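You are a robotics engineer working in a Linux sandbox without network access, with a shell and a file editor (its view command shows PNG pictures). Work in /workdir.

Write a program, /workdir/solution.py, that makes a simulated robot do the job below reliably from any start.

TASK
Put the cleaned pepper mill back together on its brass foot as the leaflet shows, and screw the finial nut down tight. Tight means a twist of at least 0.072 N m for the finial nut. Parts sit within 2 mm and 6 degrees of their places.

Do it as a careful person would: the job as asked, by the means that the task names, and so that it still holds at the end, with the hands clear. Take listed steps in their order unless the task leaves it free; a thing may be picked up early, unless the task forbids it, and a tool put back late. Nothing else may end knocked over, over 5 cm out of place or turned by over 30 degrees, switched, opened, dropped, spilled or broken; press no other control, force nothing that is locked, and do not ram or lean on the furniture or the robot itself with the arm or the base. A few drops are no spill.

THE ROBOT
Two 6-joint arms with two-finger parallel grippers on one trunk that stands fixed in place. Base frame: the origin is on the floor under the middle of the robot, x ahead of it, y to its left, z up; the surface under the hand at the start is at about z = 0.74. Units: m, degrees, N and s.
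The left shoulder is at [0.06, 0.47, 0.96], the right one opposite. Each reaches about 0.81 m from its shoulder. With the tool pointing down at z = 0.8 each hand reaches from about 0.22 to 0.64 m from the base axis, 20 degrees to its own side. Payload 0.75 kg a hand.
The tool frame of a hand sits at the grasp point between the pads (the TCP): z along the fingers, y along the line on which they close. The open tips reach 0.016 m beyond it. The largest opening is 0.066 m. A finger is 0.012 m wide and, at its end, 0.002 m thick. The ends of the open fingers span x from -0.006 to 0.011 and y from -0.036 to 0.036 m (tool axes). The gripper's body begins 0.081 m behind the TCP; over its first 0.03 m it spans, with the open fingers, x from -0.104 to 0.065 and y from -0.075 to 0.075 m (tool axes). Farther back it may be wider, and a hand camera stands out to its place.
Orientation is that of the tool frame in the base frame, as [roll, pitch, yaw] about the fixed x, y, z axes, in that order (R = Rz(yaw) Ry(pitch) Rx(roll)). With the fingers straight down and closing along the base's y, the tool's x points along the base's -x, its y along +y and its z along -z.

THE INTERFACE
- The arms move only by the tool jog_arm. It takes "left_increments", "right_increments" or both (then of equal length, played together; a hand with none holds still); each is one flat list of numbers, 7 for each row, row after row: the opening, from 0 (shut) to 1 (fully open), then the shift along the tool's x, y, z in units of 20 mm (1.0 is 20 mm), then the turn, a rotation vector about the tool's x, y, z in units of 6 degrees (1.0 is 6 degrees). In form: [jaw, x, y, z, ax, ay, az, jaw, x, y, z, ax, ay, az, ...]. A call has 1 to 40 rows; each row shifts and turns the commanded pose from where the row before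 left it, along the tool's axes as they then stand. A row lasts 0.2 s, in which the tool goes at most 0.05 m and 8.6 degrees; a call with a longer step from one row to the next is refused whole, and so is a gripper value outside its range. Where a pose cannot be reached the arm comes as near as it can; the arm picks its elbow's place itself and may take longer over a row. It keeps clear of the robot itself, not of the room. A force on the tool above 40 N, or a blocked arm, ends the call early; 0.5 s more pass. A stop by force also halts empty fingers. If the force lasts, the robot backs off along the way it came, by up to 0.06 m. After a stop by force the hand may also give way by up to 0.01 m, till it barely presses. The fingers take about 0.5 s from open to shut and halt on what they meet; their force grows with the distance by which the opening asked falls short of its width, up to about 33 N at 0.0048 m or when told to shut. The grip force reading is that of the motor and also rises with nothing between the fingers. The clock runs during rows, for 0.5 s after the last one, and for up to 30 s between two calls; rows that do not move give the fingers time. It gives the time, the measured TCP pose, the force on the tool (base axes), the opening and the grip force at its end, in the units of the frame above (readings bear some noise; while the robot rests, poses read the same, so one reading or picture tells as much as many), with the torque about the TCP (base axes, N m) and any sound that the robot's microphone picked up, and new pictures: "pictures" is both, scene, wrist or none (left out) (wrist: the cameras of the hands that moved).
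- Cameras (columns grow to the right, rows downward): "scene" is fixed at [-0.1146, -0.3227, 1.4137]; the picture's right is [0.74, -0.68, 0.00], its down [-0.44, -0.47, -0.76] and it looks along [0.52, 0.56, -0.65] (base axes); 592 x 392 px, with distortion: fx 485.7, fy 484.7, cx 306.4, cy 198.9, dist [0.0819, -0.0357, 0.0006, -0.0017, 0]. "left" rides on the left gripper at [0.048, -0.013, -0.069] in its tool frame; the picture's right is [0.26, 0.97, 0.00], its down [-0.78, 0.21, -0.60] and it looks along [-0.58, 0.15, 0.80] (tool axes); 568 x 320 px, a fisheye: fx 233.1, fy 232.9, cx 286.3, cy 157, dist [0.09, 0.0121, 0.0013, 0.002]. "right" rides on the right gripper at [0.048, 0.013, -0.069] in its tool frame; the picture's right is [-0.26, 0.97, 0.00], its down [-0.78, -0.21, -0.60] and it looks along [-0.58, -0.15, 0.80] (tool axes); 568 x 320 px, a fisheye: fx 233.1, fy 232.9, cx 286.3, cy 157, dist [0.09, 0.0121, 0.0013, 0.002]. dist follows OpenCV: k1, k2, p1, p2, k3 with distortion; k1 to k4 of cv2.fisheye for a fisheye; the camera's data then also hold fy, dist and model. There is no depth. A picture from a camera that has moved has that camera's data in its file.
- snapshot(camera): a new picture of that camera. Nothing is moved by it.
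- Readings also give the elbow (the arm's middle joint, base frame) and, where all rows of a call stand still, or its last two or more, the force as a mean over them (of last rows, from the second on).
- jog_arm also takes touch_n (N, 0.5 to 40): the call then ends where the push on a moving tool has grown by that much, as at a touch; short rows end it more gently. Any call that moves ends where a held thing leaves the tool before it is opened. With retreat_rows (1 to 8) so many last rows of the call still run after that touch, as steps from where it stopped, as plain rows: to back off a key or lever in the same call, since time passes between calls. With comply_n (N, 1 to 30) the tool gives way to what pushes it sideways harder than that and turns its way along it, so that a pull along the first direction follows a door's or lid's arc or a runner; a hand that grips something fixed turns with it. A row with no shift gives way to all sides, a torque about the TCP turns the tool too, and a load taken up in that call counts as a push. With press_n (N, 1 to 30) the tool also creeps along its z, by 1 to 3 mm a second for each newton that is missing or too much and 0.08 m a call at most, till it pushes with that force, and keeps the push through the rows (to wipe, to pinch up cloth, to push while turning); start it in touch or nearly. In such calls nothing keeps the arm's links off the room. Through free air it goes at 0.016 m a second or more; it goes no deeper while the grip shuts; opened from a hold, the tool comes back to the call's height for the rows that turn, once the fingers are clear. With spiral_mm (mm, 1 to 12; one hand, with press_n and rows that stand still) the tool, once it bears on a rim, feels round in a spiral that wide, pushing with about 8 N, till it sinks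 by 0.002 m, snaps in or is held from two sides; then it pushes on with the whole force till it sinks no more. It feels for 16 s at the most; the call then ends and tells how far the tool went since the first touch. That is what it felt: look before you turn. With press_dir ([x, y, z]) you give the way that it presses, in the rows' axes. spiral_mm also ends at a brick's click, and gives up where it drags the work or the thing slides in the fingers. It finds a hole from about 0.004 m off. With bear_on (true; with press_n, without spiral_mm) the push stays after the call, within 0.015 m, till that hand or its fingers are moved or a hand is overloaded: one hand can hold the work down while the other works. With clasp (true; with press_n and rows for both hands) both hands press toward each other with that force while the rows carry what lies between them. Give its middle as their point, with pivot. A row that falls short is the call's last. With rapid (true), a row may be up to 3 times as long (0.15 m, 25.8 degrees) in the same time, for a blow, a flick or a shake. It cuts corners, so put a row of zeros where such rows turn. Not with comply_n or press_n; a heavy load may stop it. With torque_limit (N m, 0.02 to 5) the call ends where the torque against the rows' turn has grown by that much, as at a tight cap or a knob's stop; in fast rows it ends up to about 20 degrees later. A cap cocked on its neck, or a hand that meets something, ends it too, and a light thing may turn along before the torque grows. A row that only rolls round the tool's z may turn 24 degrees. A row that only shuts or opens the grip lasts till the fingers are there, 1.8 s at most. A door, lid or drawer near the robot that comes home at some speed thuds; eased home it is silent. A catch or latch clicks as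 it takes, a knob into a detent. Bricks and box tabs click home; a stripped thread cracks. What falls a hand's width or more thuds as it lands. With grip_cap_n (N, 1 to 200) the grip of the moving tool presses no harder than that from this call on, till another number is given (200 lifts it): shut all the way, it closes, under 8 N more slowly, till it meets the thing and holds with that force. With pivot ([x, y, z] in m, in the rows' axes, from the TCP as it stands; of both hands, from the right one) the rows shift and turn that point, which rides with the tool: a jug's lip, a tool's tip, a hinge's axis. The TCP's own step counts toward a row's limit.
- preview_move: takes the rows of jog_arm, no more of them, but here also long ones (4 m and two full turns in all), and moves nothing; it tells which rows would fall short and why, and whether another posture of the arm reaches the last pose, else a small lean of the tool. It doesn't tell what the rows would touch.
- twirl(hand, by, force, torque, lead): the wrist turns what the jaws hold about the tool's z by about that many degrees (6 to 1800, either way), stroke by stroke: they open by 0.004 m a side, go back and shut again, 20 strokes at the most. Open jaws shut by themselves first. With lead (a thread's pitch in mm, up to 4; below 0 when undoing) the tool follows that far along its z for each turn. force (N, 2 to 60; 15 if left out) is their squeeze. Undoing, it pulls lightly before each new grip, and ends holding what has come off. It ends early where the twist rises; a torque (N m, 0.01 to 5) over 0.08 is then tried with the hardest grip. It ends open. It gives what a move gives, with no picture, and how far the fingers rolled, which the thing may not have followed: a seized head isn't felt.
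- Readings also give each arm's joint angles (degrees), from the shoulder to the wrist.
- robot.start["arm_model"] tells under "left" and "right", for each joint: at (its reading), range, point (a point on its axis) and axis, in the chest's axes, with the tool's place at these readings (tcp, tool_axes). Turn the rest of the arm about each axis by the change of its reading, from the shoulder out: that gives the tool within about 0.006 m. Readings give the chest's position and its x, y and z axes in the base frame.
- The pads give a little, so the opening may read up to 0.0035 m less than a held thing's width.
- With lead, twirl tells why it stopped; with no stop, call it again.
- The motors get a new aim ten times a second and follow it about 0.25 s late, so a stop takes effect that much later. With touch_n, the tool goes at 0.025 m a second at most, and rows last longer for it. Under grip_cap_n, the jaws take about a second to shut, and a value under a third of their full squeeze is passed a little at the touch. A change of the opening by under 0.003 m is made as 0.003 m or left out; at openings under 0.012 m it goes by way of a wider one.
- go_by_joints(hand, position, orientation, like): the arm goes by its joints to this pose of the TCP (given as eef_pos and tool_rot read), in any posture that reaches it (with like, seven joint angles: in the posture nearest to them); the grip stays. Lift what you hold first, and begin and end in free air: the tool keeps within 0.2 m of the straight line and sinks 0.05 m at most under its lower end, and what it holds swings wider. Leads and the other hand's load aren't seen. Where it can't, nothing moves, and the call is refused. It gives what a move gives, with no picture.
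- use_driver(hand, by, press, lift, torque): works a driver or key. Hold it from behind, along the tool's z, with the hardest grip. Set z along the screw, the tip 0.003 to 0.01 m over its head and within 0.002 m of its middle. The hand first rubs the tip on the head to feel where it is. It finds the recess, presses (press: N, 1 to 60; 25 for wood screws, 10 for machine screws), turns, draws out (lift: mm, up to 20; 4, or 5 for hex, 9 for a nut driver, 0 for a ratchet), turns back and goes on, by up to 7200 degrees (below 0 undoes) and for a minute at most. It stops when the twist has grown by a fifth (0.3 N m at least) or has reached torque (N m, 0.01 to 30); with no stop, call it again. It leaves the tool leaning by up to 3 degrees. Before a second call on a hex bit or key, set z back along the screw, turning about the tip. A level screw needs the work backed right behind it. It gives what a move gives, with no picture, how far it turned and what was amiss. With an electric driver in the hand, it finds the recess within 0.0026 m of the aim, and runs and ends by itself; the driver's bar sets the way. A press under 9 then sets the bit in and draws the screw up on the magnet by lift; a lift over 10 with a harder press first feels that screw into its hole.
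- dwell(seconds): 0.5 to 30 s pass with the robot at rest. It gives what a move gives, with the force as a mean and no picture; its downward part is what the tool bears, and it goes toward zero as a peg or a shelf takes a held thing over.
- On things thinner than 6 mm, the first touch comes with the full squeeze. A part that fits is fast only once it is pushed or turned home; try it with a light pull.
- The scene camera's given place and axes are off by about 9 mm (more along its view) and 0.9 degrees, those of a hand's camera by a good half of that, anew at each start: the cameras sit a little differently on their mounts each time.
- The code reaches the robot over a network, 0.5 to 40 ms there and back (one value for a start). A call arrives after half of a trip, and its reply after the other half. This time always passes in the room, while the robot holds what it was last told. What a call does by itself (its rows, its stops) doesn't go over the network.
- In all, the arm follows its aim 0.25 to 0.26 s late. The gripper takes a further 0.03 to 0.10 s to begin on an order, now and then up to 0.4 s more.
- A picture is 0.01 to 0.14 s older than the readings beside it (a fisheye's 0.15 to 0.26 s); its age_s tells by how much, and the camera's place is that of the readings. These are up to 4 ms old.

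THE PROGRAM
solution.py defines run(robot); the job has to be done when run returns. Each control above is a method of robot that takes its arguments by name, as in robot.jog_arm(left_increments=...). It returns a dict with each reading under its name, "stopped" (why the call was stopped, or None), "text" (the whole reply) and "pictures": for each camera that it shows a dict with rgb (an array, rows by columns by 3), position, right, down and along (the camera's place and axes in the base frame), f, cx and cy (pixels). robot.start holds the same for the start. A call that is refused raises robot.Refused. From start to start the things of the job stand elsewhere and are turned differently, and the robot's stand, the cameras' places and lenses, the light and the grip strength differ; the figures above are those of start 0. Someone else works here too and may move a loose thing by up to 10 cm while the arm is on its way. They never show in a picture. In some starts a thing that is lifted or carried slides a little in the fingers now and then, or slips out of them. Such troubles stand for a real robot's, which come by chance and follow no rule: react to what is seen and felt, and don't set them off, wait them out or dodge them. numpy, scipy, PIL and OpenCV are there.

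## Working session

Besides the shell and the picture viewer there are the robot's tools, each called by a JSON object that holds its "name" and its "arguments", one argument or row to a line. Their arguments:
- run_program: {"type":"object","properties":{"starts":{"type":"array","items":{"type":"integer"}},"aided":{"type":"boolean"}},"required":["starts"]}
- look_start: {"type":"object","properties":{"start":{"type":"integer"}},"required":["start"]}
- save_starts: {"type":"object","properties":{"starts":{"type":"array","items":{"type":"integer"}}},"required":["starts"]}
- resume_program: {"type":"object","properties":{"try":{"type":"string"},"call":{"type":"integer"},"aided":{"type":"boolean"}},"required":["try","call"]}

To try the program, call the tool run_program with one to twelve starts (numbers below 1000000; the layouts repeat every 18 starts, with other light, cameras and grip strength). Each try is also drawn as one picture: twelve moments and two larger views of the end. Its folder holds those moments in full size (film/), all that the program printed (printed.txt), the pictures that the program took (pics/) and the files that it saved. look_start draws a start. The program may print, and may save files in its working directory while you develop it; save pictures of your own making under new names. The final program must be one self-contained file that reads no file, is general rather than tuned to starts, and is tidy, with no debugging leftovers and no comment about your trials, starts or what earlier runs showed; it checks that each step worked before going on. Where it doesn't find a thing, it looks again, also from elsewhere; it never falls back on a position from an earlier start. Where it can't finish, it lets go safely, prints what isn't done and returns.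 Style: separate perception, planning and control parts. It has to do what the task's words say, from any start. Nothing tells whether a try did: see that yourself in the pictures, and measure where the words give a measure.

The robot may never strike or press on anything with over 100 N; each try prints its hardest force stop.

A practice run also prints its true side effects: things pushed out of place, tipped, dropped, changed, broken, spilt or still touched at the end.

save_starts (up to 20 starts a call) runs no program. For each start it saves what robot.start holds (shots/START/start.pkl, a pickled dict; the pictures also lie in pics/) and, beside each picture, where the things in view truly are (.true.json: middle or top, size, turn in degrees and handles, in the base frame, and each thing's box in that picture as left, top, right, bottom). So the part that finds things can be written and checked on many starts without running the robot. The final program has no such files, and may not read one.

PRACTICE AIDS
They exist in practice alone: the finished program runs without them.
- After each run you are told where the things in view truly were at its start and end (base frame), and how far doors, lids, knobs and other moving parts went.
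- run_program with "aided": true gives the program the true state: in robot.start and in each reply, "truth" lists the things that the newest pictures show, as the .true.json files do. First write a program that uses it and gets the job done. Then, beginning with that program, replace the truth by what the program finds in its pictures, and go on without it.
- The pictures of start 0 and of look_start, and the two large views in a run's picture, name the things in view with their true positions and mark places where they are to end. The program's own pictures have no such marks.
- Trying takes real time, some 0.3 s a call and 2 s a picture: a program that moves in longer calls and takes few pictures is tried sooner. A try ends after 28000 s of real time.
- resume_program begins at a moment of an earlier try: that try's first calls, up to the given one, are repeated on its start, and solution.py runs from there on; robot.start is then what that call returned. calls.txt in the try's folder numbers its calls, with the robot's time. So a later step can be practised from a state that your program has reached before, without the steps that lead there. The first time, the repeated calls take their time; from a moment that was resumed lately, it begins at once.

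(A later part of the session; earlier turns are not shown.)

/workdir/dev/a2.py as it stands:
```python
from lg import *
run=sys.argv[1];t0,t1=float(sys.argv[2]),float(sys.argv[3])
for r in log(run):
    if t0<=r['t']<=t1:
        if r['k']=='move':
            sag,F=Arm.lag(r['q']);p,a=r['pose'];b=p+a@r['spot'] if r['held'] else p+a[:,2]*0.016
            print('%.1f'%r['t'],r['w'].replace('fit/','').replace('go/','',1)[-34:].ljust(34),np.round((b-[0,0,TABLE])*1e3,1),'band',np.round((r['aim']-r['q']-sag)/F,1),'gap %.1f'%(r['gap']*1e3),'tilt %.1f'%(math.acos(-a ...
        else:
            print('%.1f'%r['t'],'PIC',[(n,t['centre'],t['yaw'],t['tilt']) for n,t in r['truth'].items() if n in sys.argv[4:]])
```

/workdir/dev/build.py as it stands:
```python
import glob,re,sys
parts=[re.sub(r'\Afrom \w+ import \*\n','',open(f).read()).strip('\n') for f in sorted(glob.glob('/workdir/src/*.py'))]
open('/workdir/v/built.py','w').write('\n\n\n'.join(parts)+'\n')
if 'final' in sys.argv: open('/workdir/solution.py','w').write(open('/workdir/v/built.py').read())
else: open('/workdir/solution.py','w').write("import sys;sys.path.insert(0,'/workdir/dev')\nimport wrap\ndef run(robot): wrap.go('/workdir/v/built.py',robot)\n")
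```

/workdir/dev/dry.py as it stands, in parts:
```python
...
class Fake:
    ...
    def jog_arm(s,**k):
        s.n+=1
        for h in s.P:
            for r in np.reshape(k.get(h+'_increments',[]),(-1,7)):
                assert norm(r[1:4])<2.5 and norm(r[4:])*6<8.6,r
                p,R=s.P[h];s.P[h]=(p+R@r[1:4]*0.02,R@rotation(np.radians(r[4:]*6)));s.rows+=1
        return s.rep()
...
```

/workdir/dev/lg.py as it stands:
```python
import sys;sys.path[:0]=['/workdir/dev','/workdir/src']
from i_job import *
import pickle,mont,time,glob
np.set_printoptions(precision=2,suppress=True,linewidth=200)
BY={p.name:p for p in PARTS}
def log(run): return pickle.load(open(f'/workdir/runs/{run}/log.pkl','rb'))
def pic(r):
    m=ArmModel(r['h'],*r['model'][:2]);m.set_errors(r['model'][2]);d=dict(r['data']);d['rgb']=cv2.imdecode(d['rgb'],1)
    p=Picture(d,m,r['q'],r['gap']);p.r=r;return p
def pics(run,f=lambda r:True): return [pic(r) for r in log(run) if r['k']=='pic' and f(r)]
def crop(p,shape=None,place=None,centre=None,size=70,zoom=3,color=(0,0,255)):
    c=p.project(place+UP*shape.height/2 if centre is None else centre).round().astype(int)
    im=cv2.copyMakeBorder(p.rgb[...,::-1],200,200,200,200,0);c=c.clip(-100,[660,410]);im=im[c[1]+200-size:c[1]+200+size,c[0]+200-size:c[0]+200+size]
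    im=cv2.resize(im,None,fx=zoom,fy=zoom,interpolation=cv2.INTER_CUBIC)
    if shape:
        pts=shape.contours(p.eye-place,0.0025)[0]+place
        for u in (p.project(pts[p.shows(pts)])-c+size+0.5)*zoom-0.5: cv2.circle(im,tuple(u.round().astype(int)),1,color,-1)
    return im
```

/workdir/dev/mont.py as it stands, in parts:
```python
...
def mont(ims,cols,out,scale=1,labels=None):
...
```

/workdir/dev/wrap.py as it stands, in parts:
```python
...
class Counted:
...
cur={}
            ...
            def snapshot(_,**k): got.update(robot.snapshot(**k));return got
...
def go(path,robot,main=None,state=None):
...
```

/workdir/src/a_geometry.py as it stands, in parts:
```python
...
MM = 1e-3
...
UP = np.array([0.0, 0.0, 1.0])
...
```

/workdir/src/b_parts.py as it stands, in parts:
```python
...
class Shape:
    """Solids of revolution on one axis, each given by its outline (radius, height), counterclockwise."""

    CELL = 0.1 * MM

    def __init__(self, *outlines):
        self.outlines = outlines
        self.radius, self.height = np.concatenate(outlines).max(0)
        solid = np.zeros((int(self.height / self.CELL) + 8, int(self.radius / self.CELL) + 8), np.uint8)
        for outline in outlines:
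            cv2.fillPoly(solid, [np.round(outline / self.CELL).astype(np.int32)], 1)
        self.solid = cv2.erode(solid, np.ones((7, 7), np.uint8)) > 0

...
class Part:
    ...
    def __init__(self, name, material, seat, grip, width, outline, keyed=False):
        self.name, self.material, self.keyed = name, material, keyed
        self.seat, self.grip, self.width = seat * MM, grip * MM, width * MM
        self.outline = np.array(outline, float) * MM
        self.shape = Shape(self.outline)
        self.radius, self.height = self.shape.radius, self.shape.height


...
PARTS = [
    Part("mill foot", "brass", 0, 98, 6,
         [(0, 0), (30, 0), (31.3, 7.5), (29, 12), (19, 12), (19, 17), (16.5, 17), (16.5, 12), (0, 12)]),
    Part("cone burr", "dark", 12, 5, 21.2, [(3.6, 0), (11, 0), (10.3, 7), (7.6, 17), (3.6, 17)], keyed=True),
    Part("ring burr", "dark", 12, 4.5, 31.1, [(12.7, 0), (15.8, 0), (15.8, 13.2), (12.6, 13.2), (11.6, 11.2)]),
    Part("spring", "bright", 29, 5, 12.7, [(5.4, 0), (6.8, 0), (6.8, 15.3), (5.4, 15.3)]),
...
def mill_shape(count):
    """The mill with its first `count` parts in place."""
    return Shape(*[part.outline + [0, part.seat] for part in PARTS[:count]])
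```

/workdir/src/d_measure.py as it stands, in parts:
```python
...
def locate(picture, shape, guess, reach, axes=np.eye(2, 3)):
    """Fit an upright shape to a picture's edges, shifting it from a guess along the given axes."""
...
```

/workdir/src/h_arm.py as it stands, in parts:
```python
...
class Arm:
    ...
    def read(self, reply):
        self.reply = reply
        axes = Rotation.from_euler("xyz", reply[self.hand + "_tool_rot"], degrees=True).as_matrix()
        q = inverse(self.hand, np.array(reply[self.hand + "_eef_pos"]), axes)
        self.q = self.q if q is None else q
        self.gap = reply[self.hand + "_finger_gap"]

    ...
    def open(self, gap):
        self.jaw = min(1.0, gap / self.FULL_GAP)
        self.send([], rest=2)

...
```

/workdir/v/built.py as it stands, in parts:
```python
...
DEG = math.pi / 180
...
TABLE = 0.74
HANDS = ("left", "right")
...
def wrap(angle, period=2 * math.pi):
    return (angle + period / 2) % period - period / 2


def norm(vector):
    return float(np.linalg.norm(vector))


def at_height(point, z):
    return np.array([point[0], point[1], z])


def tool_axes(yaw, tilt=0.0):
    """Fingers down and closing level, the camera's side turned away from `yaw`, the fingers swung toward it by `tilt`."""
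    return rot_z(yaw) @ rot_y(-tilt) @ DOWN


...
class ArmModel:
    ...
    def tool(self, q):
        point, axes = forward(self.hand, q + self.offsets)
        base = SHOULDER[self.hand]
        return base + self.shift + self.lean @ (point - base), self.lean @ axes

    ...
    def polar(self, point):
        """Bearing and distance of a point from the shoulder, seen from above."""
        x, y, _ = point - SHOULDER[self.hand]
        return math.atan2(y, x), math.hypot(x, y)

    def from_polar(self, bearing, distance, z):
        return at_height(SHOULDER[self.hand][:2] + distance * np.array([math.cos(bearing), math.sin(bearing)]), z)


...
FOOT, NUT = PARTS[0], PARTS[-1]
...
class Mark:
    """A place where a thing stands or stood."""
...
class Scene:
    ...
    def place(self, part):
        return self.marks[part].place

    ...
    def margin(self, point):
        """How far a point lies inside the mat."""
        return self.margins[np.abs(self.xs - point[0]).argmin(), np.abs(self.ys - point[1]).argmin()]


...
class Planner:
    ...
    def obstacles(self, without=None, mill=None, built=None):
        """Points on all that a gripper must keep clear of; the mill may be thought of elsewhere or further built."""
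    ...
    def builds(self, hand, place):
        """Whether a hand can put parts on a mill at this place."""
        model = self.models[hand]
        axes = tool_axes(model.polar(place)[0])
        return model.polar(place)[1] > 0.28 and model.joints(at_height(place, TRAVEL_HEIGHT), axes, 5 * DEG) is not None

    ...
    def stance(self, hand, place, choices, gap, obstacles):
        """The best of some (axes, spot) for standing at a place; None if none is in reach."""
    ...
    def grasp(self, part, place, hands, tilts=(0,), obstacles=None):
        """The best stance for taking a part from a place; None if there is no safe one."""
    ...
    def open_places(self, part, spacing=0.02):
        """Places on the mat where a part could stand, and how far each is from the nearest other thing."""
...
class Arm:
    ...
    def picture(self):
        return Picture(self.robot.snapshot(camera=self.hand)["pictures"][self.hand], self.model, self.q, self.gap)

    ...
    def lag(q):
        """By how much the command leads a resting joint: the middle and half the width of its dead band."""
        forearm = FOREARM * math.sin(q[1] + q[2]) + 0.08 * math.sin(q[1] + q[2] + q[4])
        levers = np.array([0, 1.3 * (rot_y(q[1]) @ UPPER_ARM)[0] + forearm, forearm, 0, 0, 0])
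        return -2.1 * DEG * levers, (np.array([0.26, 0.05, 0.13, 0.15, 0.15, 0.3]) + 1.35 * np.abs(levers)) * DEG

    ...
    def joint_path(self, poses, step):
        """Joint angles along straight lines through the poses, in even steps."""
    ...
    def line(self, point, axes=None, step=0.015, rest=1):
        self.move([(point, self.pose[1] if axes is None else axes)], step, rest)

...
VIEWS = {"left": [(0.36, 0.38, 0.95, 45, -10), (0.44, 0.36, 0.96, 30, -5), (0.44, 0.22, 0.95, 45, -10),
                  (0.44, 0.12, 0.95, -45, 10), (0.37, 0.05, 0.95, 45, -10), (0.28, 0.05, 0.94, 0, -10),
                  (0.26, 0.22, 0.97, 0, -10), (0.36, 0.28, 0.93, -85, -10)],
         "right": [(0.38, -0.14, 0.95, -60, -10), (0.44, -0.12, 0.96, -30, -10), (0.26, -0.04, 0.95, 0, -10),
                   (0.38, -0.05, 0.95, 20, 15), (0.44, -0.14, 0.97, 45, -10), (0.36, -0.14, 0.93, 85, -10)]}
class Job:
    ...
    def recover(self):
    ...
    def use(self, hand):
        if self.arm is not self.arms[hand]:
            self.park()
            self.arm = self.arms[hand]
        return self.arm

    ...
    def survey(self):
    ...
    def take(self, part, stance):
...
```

```bash
cd /workdir/dev; cat > a9.py <<'E'
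"""things moved by others"""
from lg import *
for run in sys.argv[1:]:
    last={};touched=set()
    for r in log(run):
        if r['held']: touched.add(r['held'])
        if r['k']=='pic':
            for n,t in r['truth'].items():
                if n in last and n not in touched and not (n=='mill foot' and r['built']==11) and np.hypot(*(np.array(t['centre'])-last[n][1])[:2])>0.006: print(run,n,'moved between',last[n][0],r['t'],r['w'],last[n][1],t['centre'],t['tilt'])
                last[n]=(r['t'],t['centre'])
E
python a9.py 021_start{0,1,2,3,4,5,6,13} 020_start{11,13,14}; python a2.py 021_start1 290 346 "tall barrel" | cut -c1-150 | head -24;  python a2.py 021_start1 438 472 "brass band" | cut -c1-150; python a2.py 021_start4 436 449 "short barrel" | cut -c1-150; python a2.py 021_start5 272 290 "tall barrel" | cut -c1-150
```

```text
021_start1 tall barrel moved between 298.9 303.7 fit/fetch/take/sight/look [0.318, 0.16, 0.764] [0.387, 0.175, 0.764] 0
020_start11 mill head moved between 454.1 458.1 go/fit/fetch/take [0.339, 0.285, 0.756] [0.28, 0.263, 0.756] 0
020_start11 mill foot moved between 640.5 666.1 go/fit/screw [0.291, 0.013, 0.807] [0.297, 0.024, 0.807] 0
020_start14 mill foot moved between 619.1 643.4 go/fit/screw [0.468, 0.139, 0.807] [0.464, 0.144, 0.807] 0
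020_start14 mill foot moved between 688.4 715.0 go/fit/screw [0.459, 0.144, 0.807] [0.462, 0.15, 0.807] 0
291.2 thread/wiggle                      [240.7 -24.8  44.2] band [-0.2  1.6  1.3 -0.5  1.4 -0.1] gap 35.2 tilt 0.9 f [-0.  3.  9.] tz -0.1
292.1 let_relax                          [240.7 -24.2  44.6] band [ 0.   0.1 -0.2  0.4 -0.6 -0.1] gap 35.2 tilt 0.9 f [-2.  6. -1.] tz -0.06
293.3 let_open                           [241.1 -26.4  44.6] band [-0.1  0.1 -0.1 -0.2  2.8  0. ] gap 54.2 tilt 1.2 f [ 3. -6. -1.] tz 0.0
295.8 inspect/line                       [245.  -27.5 164.6] band [ 0.2 -1.  -0.7  0.5  0.3 -0.3] gap 54.2 tilt 1.2 f [ 1. -1. -5.] tz 0.05
295.8 PIC [('tall barrel', [0.318, 0.16, 0.764], -7.0, 0)]
298.9 inspect/line                       [204.9  68.8 154. ] band [ 0.3 -0.7  0.4 -0.4  1.9 -1. ] gap 65.9 tilt 0.4 f [  4. -12.  -1.] tz 0.09
298.9 PIC [('tall barrel', [0.318, 0.16, 0.764], -7.0, 0)]
301.2 fetch/take                         [311.  159.9 203.7] band [-0.6 -0.9  0.7 -0.  -0.6 -0.1] gap 65.9 tilt 0.1 f [ 7. -9.  0.] tz 0.05
303.7 fetch/take                         [311.5 159.1  84.4] band [ 1.5  0.8  1.1 -2.3 -0.7  1.6] gap 65.9 tilt 0.2 f [ 1. -2.  4.] tz 0.04
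303.7 PIC [('tall barrel', [0.387, 0.175, 0.764], -11.0, 0)]
304.8 recover/open                       [311.5 159.2  84.3] band [ 1.5  0.8  1.  -2.4 -0.4  1.6] gap 65.9 tilt 0.1 f [ 1. -1.  3.] tz 0.0
307.9 recover/line                       [312.6 159.6 205.2] band [-0.2 -0.8 -1.  -1.   1.2  0.7] gap 65.9 tilt 0.3 f [ 0.  0. -5.] tz -0.05
309.8 fetch/take                         [366.4 172.7 204.1] band [-0.3  1.  -0.9  0.5  0.  -0.9] gap 65.9 tilt 0.3 f [-8.  7. -2.] tz 0.11
312.3 fetch/take                         [364.8 171.4  84.6] band [ 0.7  0.9  1.1  2.6 -2.  -0.8] gap 65.9 tilt 0.3 f [ 1. -1.  4.] tz 0.05
312.3 PIC [('tall barrel', [0.388, 0.175, 0.764], -11.0, 0)]
313.4 recover/open                       [364.7 171.5  84.5] band [ 0.8  0.9  0.9  1.8 -1.8 -0.5] gap 65.9 tilt 0.2 f [1. 0. 2.] tz 0.04
316.5 recover/line                       [365.  170.5 205. ] band [-0.5 -0.7 -1.1 -0.6  2.7  0.4] gap 65.9 tilt 0.3 f [ 0. -2. -5.] tz 0.04
319.4 fetch/take                         [367.6 173.5 203.3] band [-0.9  1.   0.6 -0.5  1.1  1. ] gap 65.9 tilt 0.2 f [ 0. -0.  2.] tz -0.14
321.9 fetch/take                         [367.4 173.1  84.5] band [0.9 1.  0.9 1.2 0.4 0.4] gap 65.9 tilt 0.1 f [1. 0. 4.] tz -0.13
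321.9 PIC [('tall barrel', [0.388, 0.175, 0.764], -11.0, 0)]
323.0 recover/open                       [367.3 173.2  84.4] band [0.9 1.  0.7 1.1 0.7 0.4] gap 65.9 tilt 0.2 f [ 2. -0.  3.] tz -0.14
326.1 recover/line                       [368.  173.1 205.2] band [-0.9 -1.2 -0.2 -0.6 -2.1 -0.5] gap 65.9 tilt 0.1 f [-0. -1. -5.] tz 0.13
327.8 fetch/take                         [368.1 173.4 204.2] band [-0.6 -0.9  0.9 -1.4  0.4 -0. ] gap 65.9 tilt 0.2 f [  8. -10.  -0.] tz 0.08
330.3 fetch/take                         [367.8 173.   84.4] band [1.1 0.9 0.9 0.7 1.  1.3] gap 65.9 tilt 0.2 f [ 2. -1.  4.] tz -0.16
439.9 thread                             [266.8 -21.1 154.5] band [ 1.4  0.8  0.9 -0.4 -1.6 -0.8] gap 52.0 tilt 0.4 f [0. 2. 3.] tz -0.02
439.9 PIC [('brass band', [0.275, -0.023, 0.897], -160.0, 3)]
441.4 thread/line                        [240.4 -24.4 150.9] band [-0.4 -1.   0.7 -2.  -0.3  0.5] gap 52.0 tilt 0.2 f [ 6. 12. -1.] tz 0.06
441.4 PIC [('brass band', [0.248, -0.026, 0.893], -161.0, 3)]
442.5 thread/trim                        [244.5 -24.7 151.2] band [-0.4 -0.8  0.2 -0.1  0.6 -0.6] gap 52.0 tilt 1.3 f [ 4.  8. -1.] tz -0.02
443.8 thread/sink                        [243.4 -24.  139.5] band [-0.2  0.8  0.9 -0.5 -0.7 -0.3] gap 52.0 tilt 1.1 f [1. 2. 4.] tz 0.01
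444.8 thread/trim                        [244.6 -24.1 138.7] band [-0.3  0.8  0.6  0.6  1.  -0.7] gap 52.0 tilt 1.4 f [1. 3. 4.] tz 0.07
446.1 thread/sink                        [243.7 -24.  128.8] band [-0.2  0.9  1.  -0.6 -1.1 -0.7] gap 52.0 tilt 1.2 f [1. 3. 4.] tz 0.02
447.4 thread/sink                        [243.5 -25.1 118.3] band [-0.2  0.8  0.8  1.3 -2.  -1. ] gap 52.0 tilt 1.1 f [1. 2. 3.] tz 0.04
448.7 thread/sink                        [244.  -24.1 107.8] band [-0.3  0.7  1.3  1.8 -1.9 -1.3] gap 52.0 tilt 1.1 f [1. 1. 4.] tz 0.02
450.1 thread/sink                        [243.7 -24.2  97.7] band [-0.1  1.   0.6  0.7  0.5 -1.2] gap 52.0 tilt 1.2 f [2. 3. 3.] tz 0.1
451.6 thread/sink                        [243.6 -24.4  82.9] band [-0.3  0.9  0.9  2.3 -1.2 -1.4] gap 52.0 tilt 1.1 f [1. 2. 3.] tz -0.03
453.1 thread/sink                        [243.8 -23.5  67.8] band [-0.1  0.7  1.3  1.  -1.4 -0.8] gap 52.0 tilt 1.2 f [0. 3. 4.] tz 0.05
454.7 thread/sink                        [243.5 -23.2  59.9] band [ 0.   1.9  1.   2.3 -4.  -1.2] gap 52.0 tilt 1.2 f [-1. -0. 15.] tz 0.06
458.0 thread/wiggle                      [242.5 -24.1  57.1] band [ 0.7  1.6  0.8 -1.2  2.1 -1.4] gap 52.0 tilt 1.3 f [-2. -5.  6.] tz 0.16
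459.3 thread/sink                        [243.  -23.4  56.6] band [ 0.7  2.1  1.   3.5 -5.6 -1.7] gap 52.0 tilt 1.5 f [-2.  0. 16.] tz 0.07
462.7 thread/wiggle                      [243.8 -23.2  55.4] band [ 1.   1.9  1.2 -1.5  1.9 -2. ] gap 52.0 tilt 1.8 f [-1. -1. 11.] tz 0.29
466.0 thread/wiggle                      [244.5 -24.5  54.6] band [ 0.8  1.8  1.2  1.   0.9 -0.8] gap 52.0 tilt 1.9 f [-2. -5. 10.] tz 0.21
469.4 thread/wiggle                      [245.1 -23.7  54.2] band [ 0.9  1.6  1.5 -1.4  0.8 -0.6] gap 52.0 tilt 2.1 f [-0.  2. 11.] tz 0.11
437.3 fetch/take/use/park                [329.8 499.9 283.6] band [-1.   1.   0.8  1.  -0.8 -0.5] gap 66.0 tilt 0.1 f [1. 0. 4.] tz 0.02
441.3 fetch/take                         [443.4 -66.7 203. ] band [-0.3  1.3 -2.3  0.7  4.5  0.8] gap 65.7 tilt 0.1 f [-14. -17.  -6.] tz -0.03
443.9 fetch/take                         [444.2 -66.2  60.8] band [ 1.5  0.6  1.6 -0.5 -0.7 -0.1] gap 65.7 tilt 0.0 f [2. 3. 4.] tz 0.1
443.9 PIC [('short barrel', [0.448, -0.065, 0.754], -113.0, 0)]
445.6 fetch/take/line                    [444.  -67.4  25.3] band [ 1.   0.7  1.3  0.7 -1.8  1.2] gap 65.7 tilt 0.3 f [0. 0. 3.] tz -0.11
445.6 PIC [('short barrel', [0.448, -0.065, 0.754], -113.0, 0)]
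447.0 fetch/take/close_on/sink           [445.1 -68.3  15.6] band [ 0.9  1.   0.8  0.4 -0.3 -1.1] gap 65.7 tilt 0.2 f [2. 2. 4.] tz 0.08
447.9 fetch/take/close_on/sink           [443.2 -69.4   9.8] band [ 0.9  0.7  0.5 -1.1 -1.5 -0.9] gap 65.7 tilt 0.6 f [-6. -7.  2.] tz 0.11
448.9 recover/open                       [443.2 -69.4   9.7] band [ 0.9  0.7  0.5 -1.1 -1.4 -0.9] gap 65.7 tilt 0.6 f [-6. -7.  3.] tz 0.1
273.3 fetch/take                         [559.  415.8  84.1] band [0.6 1.1 0.2 1.1 1.8 1.2] gap 65.5 tilt 0.1 f [2. 0. 3.] tz -0.16
273.3 PIC [('tall barrel', [0.561, 0.415, 0.764], 175.0, 0)]
275.0 fetch/take/line                    [559.7 415.7  48.2] band [0.6 0.9 0.9 1.  0.6 0.4] gap 65.5 tilt 0.1 f [2. 0. 4.] tz -0.17
275.0 PIC [('tall barrel', [0.561, 0.415, 0.764], 175.0, 0)]
276.4 fetch/take/close_on/sink           [559.1 416.6  37.4] band [ 0.6  0.9  1.1 -0.1 -1.8  0.8] gap 65.5 tilt 0.2 f [2. 1. 4.] tz -0.09
277.3 fetch/take/close_on/sink           [559.1 416.5  34.4] band [ 0.4  0.8  0.9  2.6 -1.2 -1.5] gap 65.5 tilt 0.2 f [-1.  1.  3.] tz 0.1
279.3 fetch/take/close_on/grip           [559.  416.5  34.1] band [ 0.4  0.8  0.9  2.6 -0.8 -1.2] gap 51.1 tilt 0.2 f [0. 0. 5.] tz 0.16
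279.3 PIC [('tall barrel', [0.561, 0.415, 0.764], 175.0, 0)]
281.2 fetch/take/line                    [556.6 418.   49.7] band [ 0.5 -1.3 -0.4  0.5 -1.6 -0.1] gap 51.1 tilt 0.3 f [ 0. -0. -6.] tz 0.03
286.2 thread                             [345.9 -17.2 168.2] band [ 0.   1.  -1.6  0.1  2.2  1.9] gap 51.1 tilt 0.2 f [-10.  17.  -5.] tz -0.13
287.8 recover/line                       [346.  -18.2 168.7] band [-0.1  1.1 -1.8  0.1  2.6  1.1] gap 51.1 tilt 0.2 f [-10.  18.  -5.] tz -0.13
289.5 thread                             [347.2 -16.5 169.5] band [-0.9 -0.9  0.6  0.3 -0.1  0.6] gap 51.1 tilt 0.1 f [ 12. -21.   3.] tz -0.12
```

```bash
cd /workdir; python - <<'E'
def sub(f,a,b,n=1):
    t=open(f).read();assert t.count(a)>=1,(f,a);open(f,'w').write(t.replace(a,b) if n==0 else t.replace(a,b,n))
f='src/b_parts.py'
sub(f,'''    """Solids of revolution on one axis, each given by its outline (radius, height), counterclockwise."""''','''    """Solids of revolution on one axis, each given by its outline (radius, height), counterclockwise.

    screens: further solids, which only hide
    """''')
sub(f,'''    def __init__(self, *outlines):
        self.outlines = outlines
        self.radius, self.height = np.concatenate(outlines).max(0)''','''    def __init__(self, outlines, screens=()):
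        self.outlines = outlines
        self.radius, self.height = np.concatenate([*outlines, *screens]).max(0)''')
sub(f,'''        for outline in outlines:
            cv2.fillPoly''','''        for outline in [*outlines, *screens]:
            cv2.fillPoly''')
sub(f,"Shape(self.outline)","Shape([self.outline])")
sub(f,"Shape(*[part.outline + [0, part.seat] for part in PARTS[:count]])","Shape([part.outline + [0, part.seat] for part in PARTS[:count]])")
E
cd dev; cat > b1.py <<'E'
from lg import *
R={}
for run in sys.argv[1:]:
    P=pics(run,lambda r:r['w'].endswith('inspect/look'))
    for p in P[1::2]:
        n=p.r['built'];part=PARTS[n-1];O=mill_shape(n).outlines
        base=locate(p,Shape(O[:-1],O[-1:]),p.r['marks']['mill foot'],4*MM)
        top=Shape(O[-1:],O[:-1])
        f=locate(p,top,base.place+UP*4*MM,8*MM,UP[None])
        far=locate(p,top,base.place+UP*(134*MM-part.seat+8*MM)/2,max(2*MM,(134*MM-part.seat-8*MM)/2),UP[None])
        R.setdefault(part.name,[]).append('%.1f(%.2f|%.2f b%.2f)'%((f.place-base.place)[2]*1e3,f.strength,far.strength,base.strength))
for k,v in R.items(): print(k.ljust(13),*v)
E
python b1.py 021_start{0,1,2,3,4,5,6,13}; python - <<'E'
from lg import *
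P=pics('021_start3',lambda r:r['w'].endswith('inspect/look'))[1::2]
mont.mont([crop(p,None,centre=p.r['marks']['mill foot']+UP*0.06,size=80,zoom=2) for p in P],5,'/workdir/v/a.png')
E
```

```text
cone burr     -1.7(0.57|0.46 b0.85) -2.3(0.57|0.42 b0.71) -0.6(0.85|0.51 b0.99) -2.8(0.48|0.36 b0.69) -0.0(0.70|0.37 b0.87) -4.5(0.51|0.33 b0.73) -1.1(0.65|0.33 b0.70) -2.1(0.60|0.36 b0.79)
ring burr     -0.4(1.13|1.14 b0.81) -1.4(0.77|0.59 b0.61) 1.1(1.15|0.93 b0.96) -1.1(0.91|0.72 b0.67) 0.7(1.22|1.25 b0.84) -1.2(0.85|0.69 b0.63) 0.3(1.04|1.02 b0.67) -0.0(0.95|0.95 b0.67)
spring        -1.8(0.53|0.30 b0.88) -4.8(0.59|0.26 b0.83) -3.1(0.63|0.36 b1.03) -4.2(0.54|0.33 b0.76) -2.3(0.76|0.25 b0.95) -2.7(0.73|0.37 b0.80) -0.4(0.51|0.44 b0.75) -1.6(0.80|0.26 b0.82)
shaft guide   0.4(1.03|0.58 b0.71) 0.6(1.11|0.63 b0.61) 1.4(0.94|0.58 b0.87) 0.8(0.99|1.00 b0.63) 0.9(0.99|0.52 b0.75) 1.6(1.00|1.02 b0.62) 1.3(0.86|0.55 b0.63) 1.0(0.97|0.51 b0.63)
tall barrel   -2.8(0.62|0.61 b0.60) -1.3(0.65|0.53 b0.69) -1.2(0.65|0.63 b0.69) -1.1(0.86|0.86 b0.80) -1.4(0.82|0.66 b0.77) -1.0(0.81|0.81 b0.78)
brass band    -2.3(1.06|0.71 b0.59) 0.2(0.96|0.53 b0.52) -2.7(0.99|0.61 b0.49) -1.4(1.08|0.68 b0.69) -0.5(0.99|0.99 b0.63) -1.2(0.92|0.91 b0.71)
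short barrel  -2.1(0.70|0.22 b0.59) 2.0(0.94|0.94 b0.53) -0.5(0.83|0.26 b0.57) -0.9(0.80|0.20 b0.75) -2.2(0.88|0.26 b0.77) 0.4(0.85|0.25 b0.69)
drive plate   1.2(1.02|1.05 b0.55) 0.9(0.66|0.60 b0.71) 1.3(0.89|0.91 b0.66) 2.1(1.12|1.16 b0.76) 2.1(0.84|0.87 b0.79) 0.9(0.65|0.59 b0.78)
mill head     -0.3(0.77|0.31 b0.62) 1.2(0.68|0.27 b0.67) -0.5(0.66|0.27 b0.58) -0.5(0.86|0.33 b0.71) 0.5(0.84|0.34 b0.75) -0.2(0.81|0.30 b0.67)
finial nut    -0.3(0.81|0.44 b0.67) 0.6(0.89|0.37 b0.70) -1.4(0.77|0.32 b0.61) 0.6(0.67|0.30 b0.74) -0.3(0.80|0.33 b0.45) -0.7(0.85|0.37 b0.77)
```

View /workdir/v/a.png

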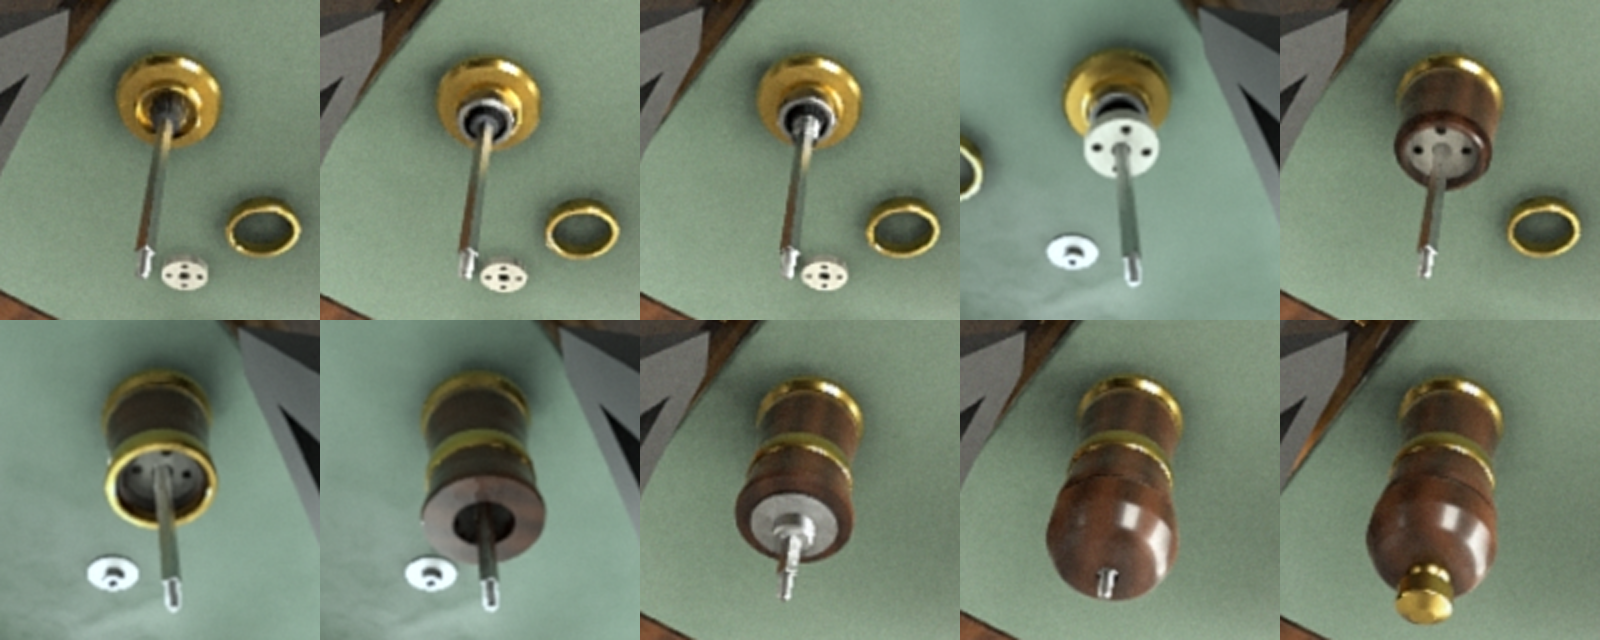

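```bash
cd /workdir/dev; cat > b2.py <<'E'
from lg import *
R={}
for run in sys.argv[1:]:
    L=[r for r in log(run) if r['k']=='pic']
    for i,r in enumerate(L):
        if r['w'].endswith('thread') and r['held']:
            g=[x for x in L[:i] if x['w'].endswith('take')][-1]
            p=pic(r);g=pic(g);part=BY[r['held']];pt,ax=p.tool;b=pt+ax@r['spot']
            t=r['truth'].get(part.name);tg=g.r['truth'].get(part.name)
            true=ax.T@(np.array(t['centre'])-pt)-g.tool[1].T@(np.array(tg['centre'])-g.tool[0]) if t and tg else np.zeros(3)
            f0=locate(g,part.shape,g.tool[0]+g.tool[1]@r['spot'],2*MM,ax.T[:0] if 0 else g.tool[1].T)
            d0=g.tool[1].T@(f0.place-g.tool[0])-r['spot']
            f=locate(p,part.shape,b,5*MM,ax.T);d=ax.T@(f.place-b)
            f2=locate(p,part.shape,b,5*MM,ax.T[[0,2]]);d2=ax.T@(f2.place-b)
            f3=locate(p,part.shape,b,5*MM,ax.T[[2]]);d3=ax.T@(f3.place-b)
            R.setdefault(part.name,[]).append((true[2],d0[2],d[2],d2[2],d3[2],d2[0]))
            if abs(true[2])>0.0022: print(run,part.name,'true',true*1e3,'xyz',d*1e3,'xz',d2*1e3,'z',d3*1e3,f.strength,f2.strength,f3.strength)
for k,v in R.items():
    v=np.array(v)*1e3;v=v[abs(v[:,0])<2.2];print(k.ljust(13),len(v),'mean',v.mean(0),'sd',v.std(0))
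E
python b2.py 021_start{0,1,2,3,4,5,6,13}
```

```text
021_start1 brass band true [-4.02  5.73  3.94] xyz [ 0.   -0.14  3.33] xz [0.03 0.   3.26] z [ 0.   -0.    3.33] 0.875826211451606 0.8636729673536695 0.863232012811751
021_start2 ring burr true [-1.75 -1.47  3.71] xyz [ 0.8  -0.55  2.38] xz [ 0.7  -0.    2.65] z [ 0.  -0.   3.9] 0.8816380837212947 0.8476011910636686 0.7996547424347507
cone burr     8 mean [ 0.62 -0.7  -0.74 -0.3  -0.15  0.1 ] sd [0.55 0.41 0.48 0.41 0.27 0.22]
ring burr     7 mean [-0.   -0.97 -0.88 -0.82 -0.29  0.35] sd [0.52 0.43 0.8  0.8  0.25 0.68]
spring        8 mean [ 0.47  0.87  0.86 -0.77 -0.61  0.08] sd [0.81 2.06 2.32 1.14 1.22 0.41]
shaft guide   8 mean [-0.11 -0.51 -0.77 -0.77 -0.2   0.32] sd [0.58 0.39 0.39 0.37 0.24 0.16]
tall barrel   6 mean [ 0.47  1.2   0.63  0.11 -0.17 -0.09] sd [0.41 0.68 0.88 1.16 0.79 0.25]
brass band    6 mean [-0.34 -0.38 -1.37 -1.08 -0.25  0.77] sd [0.51 0.7  0.78 0.57 0.26 0.48]
short barrel  6 mean [-0.41 -0.92 -1.35 -0.86 -0.45  0.44] sd [0.37 0.51 0.59 0.48 0.33 0.29]
drive plate   6 mean [-0.14 -0.9  -1.35 -0.64  0.15  0.39] sd [0.61 0.58 0.59 0.57 1.01 0.19]
mill head     6 mean [ 0.46 -0.12 -0.51 -0.47 -0.25  0.36] sd [0.32 0.75 0.73 0.71 0.37 0.55]
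finial nut    6 mean [-0.02 -0.79 -1.19 -0.66 -0.19  0.3 ] sd [0.51 0.58 0.81 0.76 0.25 0.5 ]
```

```bash
cd /workdir; cat > dev/r2.py <<'E'
import numpy as np
def main(G,robot):
    globals().update({k:v for k,v in G.items() if not k.startswith('__') and k!='print'})
    job=Job(robot);job.survey();S=job.scene;PL=job.planner
    rng=np.random.default_rng(int(S.place(FOOT)[0]*1e5))
    def truth(): return {t['name']:t for t in robot.snapshot(camera='scene')['truth']}
    out=[];T={}
    for part in PARTS[1:]:
        try:
            st=PL.grasp(part,S.place(part),HANDS)
            if not st: continue
            job.take(part,st);arm=job.arm
            places,apart=PL.open_places(part)
            ok=[i for i in range(len(places)) if PL.builds(arm.hand,places[i]+[.03,0,0]) and 0.27<places[i][0]<S.leaflet[0]-0.08 and S.margin(places[i])>0.1]
            i=max(ok,key=lambda i:min(apart[i],0.07)+rng.uniform(0,0.02));pl=places[i]
            mode=rng.choice(['high','high','tilt'])
            b,d=arm.model.polar(pl)
            if mode=='high':
                ax=tool_axes(b);job.go(arm.model.from_polar(b-0.06/d,d,0.96),ax)
                path=arm.joint_path([(arm.model.from_polar(b+0.09/d,d,0.96),ax)],0.03);aims=[arm.aim]+[q+arm.lag(q)[0] for q in path]
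                rows=[r for p in itertools.pairwise(aims) for r in arm.rows(*p)]
                for r in rows[1:]: r[0]=1.0
                arm.jaw=1.0;arm.aim=aims[-1];arm.read(robot.jog_arm(**{arm.hand+'_increments':[float(v) for r in rows for v in r]},pictures='none'))
            else:
                ax=tool_axes(b+math.pi/2*rng.choice([-1,1]),rng.uniform(45,75)*DEG);job.go(at_height(pl,0.96),ax);arm.line(at_height(pl,0.90));arm.open(0.066);arm.line(at_height(pl,0.96))
            S.held=None;job.go(at_height(pl,0.96),tool_axes(b));robot.dwell(seconds=1)
            import wrap
            arm.picture();T.update(wrap.cur['log'][-1]['truth']);T.update(truth());t=T[part.name]
            out.append('%s %s: tilt %d, %.0f cm off, z %.3f'%(part.name,mode,t['tilt'],norm((t['centre']-pl)[:2])*100,t['centre'][2]))
            S.marks[part]=Mark(at_height(t['centre'],TABLE))
        except Trouble as e:
            out.append('%s: %s'%(part.name,str(e)[:30]));job.recover()
            if S.held: job.arm.open(0.066);S.held=None
    print('; '.join(out))
    for hand in HANDS:
        job.use(hand).jaw=1.0
        for *point,yaw,tilt in VIEWS[hand]:
            job.go(np.array(point),tool_axes(yaw*DEG,tilt*DEG));job.arm.picture();T.update(wrap.cur['log'][-1]['truth'])
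    for part in PARTS[1:]: S.marks[part]=Mark(at_height(T[part.name]['centre'],TABLE))
    for hand in HANDS:
        for part in PARTS[1:]:
            pl=S.place(part)
            if T[part.name]['tilt']<10 or T[part.name]['centre'][2]<0.7 or hand!=min(HANDS,key=lambda h:job.arms[h].model.polar(pl)[1]): continue
            arm=job.use(hand);b=arm.model.polar(pl)[0]
            for turns in (range(-150,-59,30),range(-30,31,30),range(60,151,30)):
                st=PL.stance(hand,pl,[(tool_axes(b+t*DEG),np.array([0.004,0,0.016+0.06])) for t in turns],0.066,PL.obstacles(part))
                if st and st.room>0.008:
                    try: job.go(st.point,st.axes);arm.picture()
                    except Trouble as e: print(e);job.recover()
E
python dev/build.py; cat > solution.py <<'E'
import sys;sys.path.insert(0,'/workdir/dev')
import wrap,r2
def run(robot): wrap.go('/workdir/v/built.py',robot,r2.main)
E
```

```text
(no output)
```

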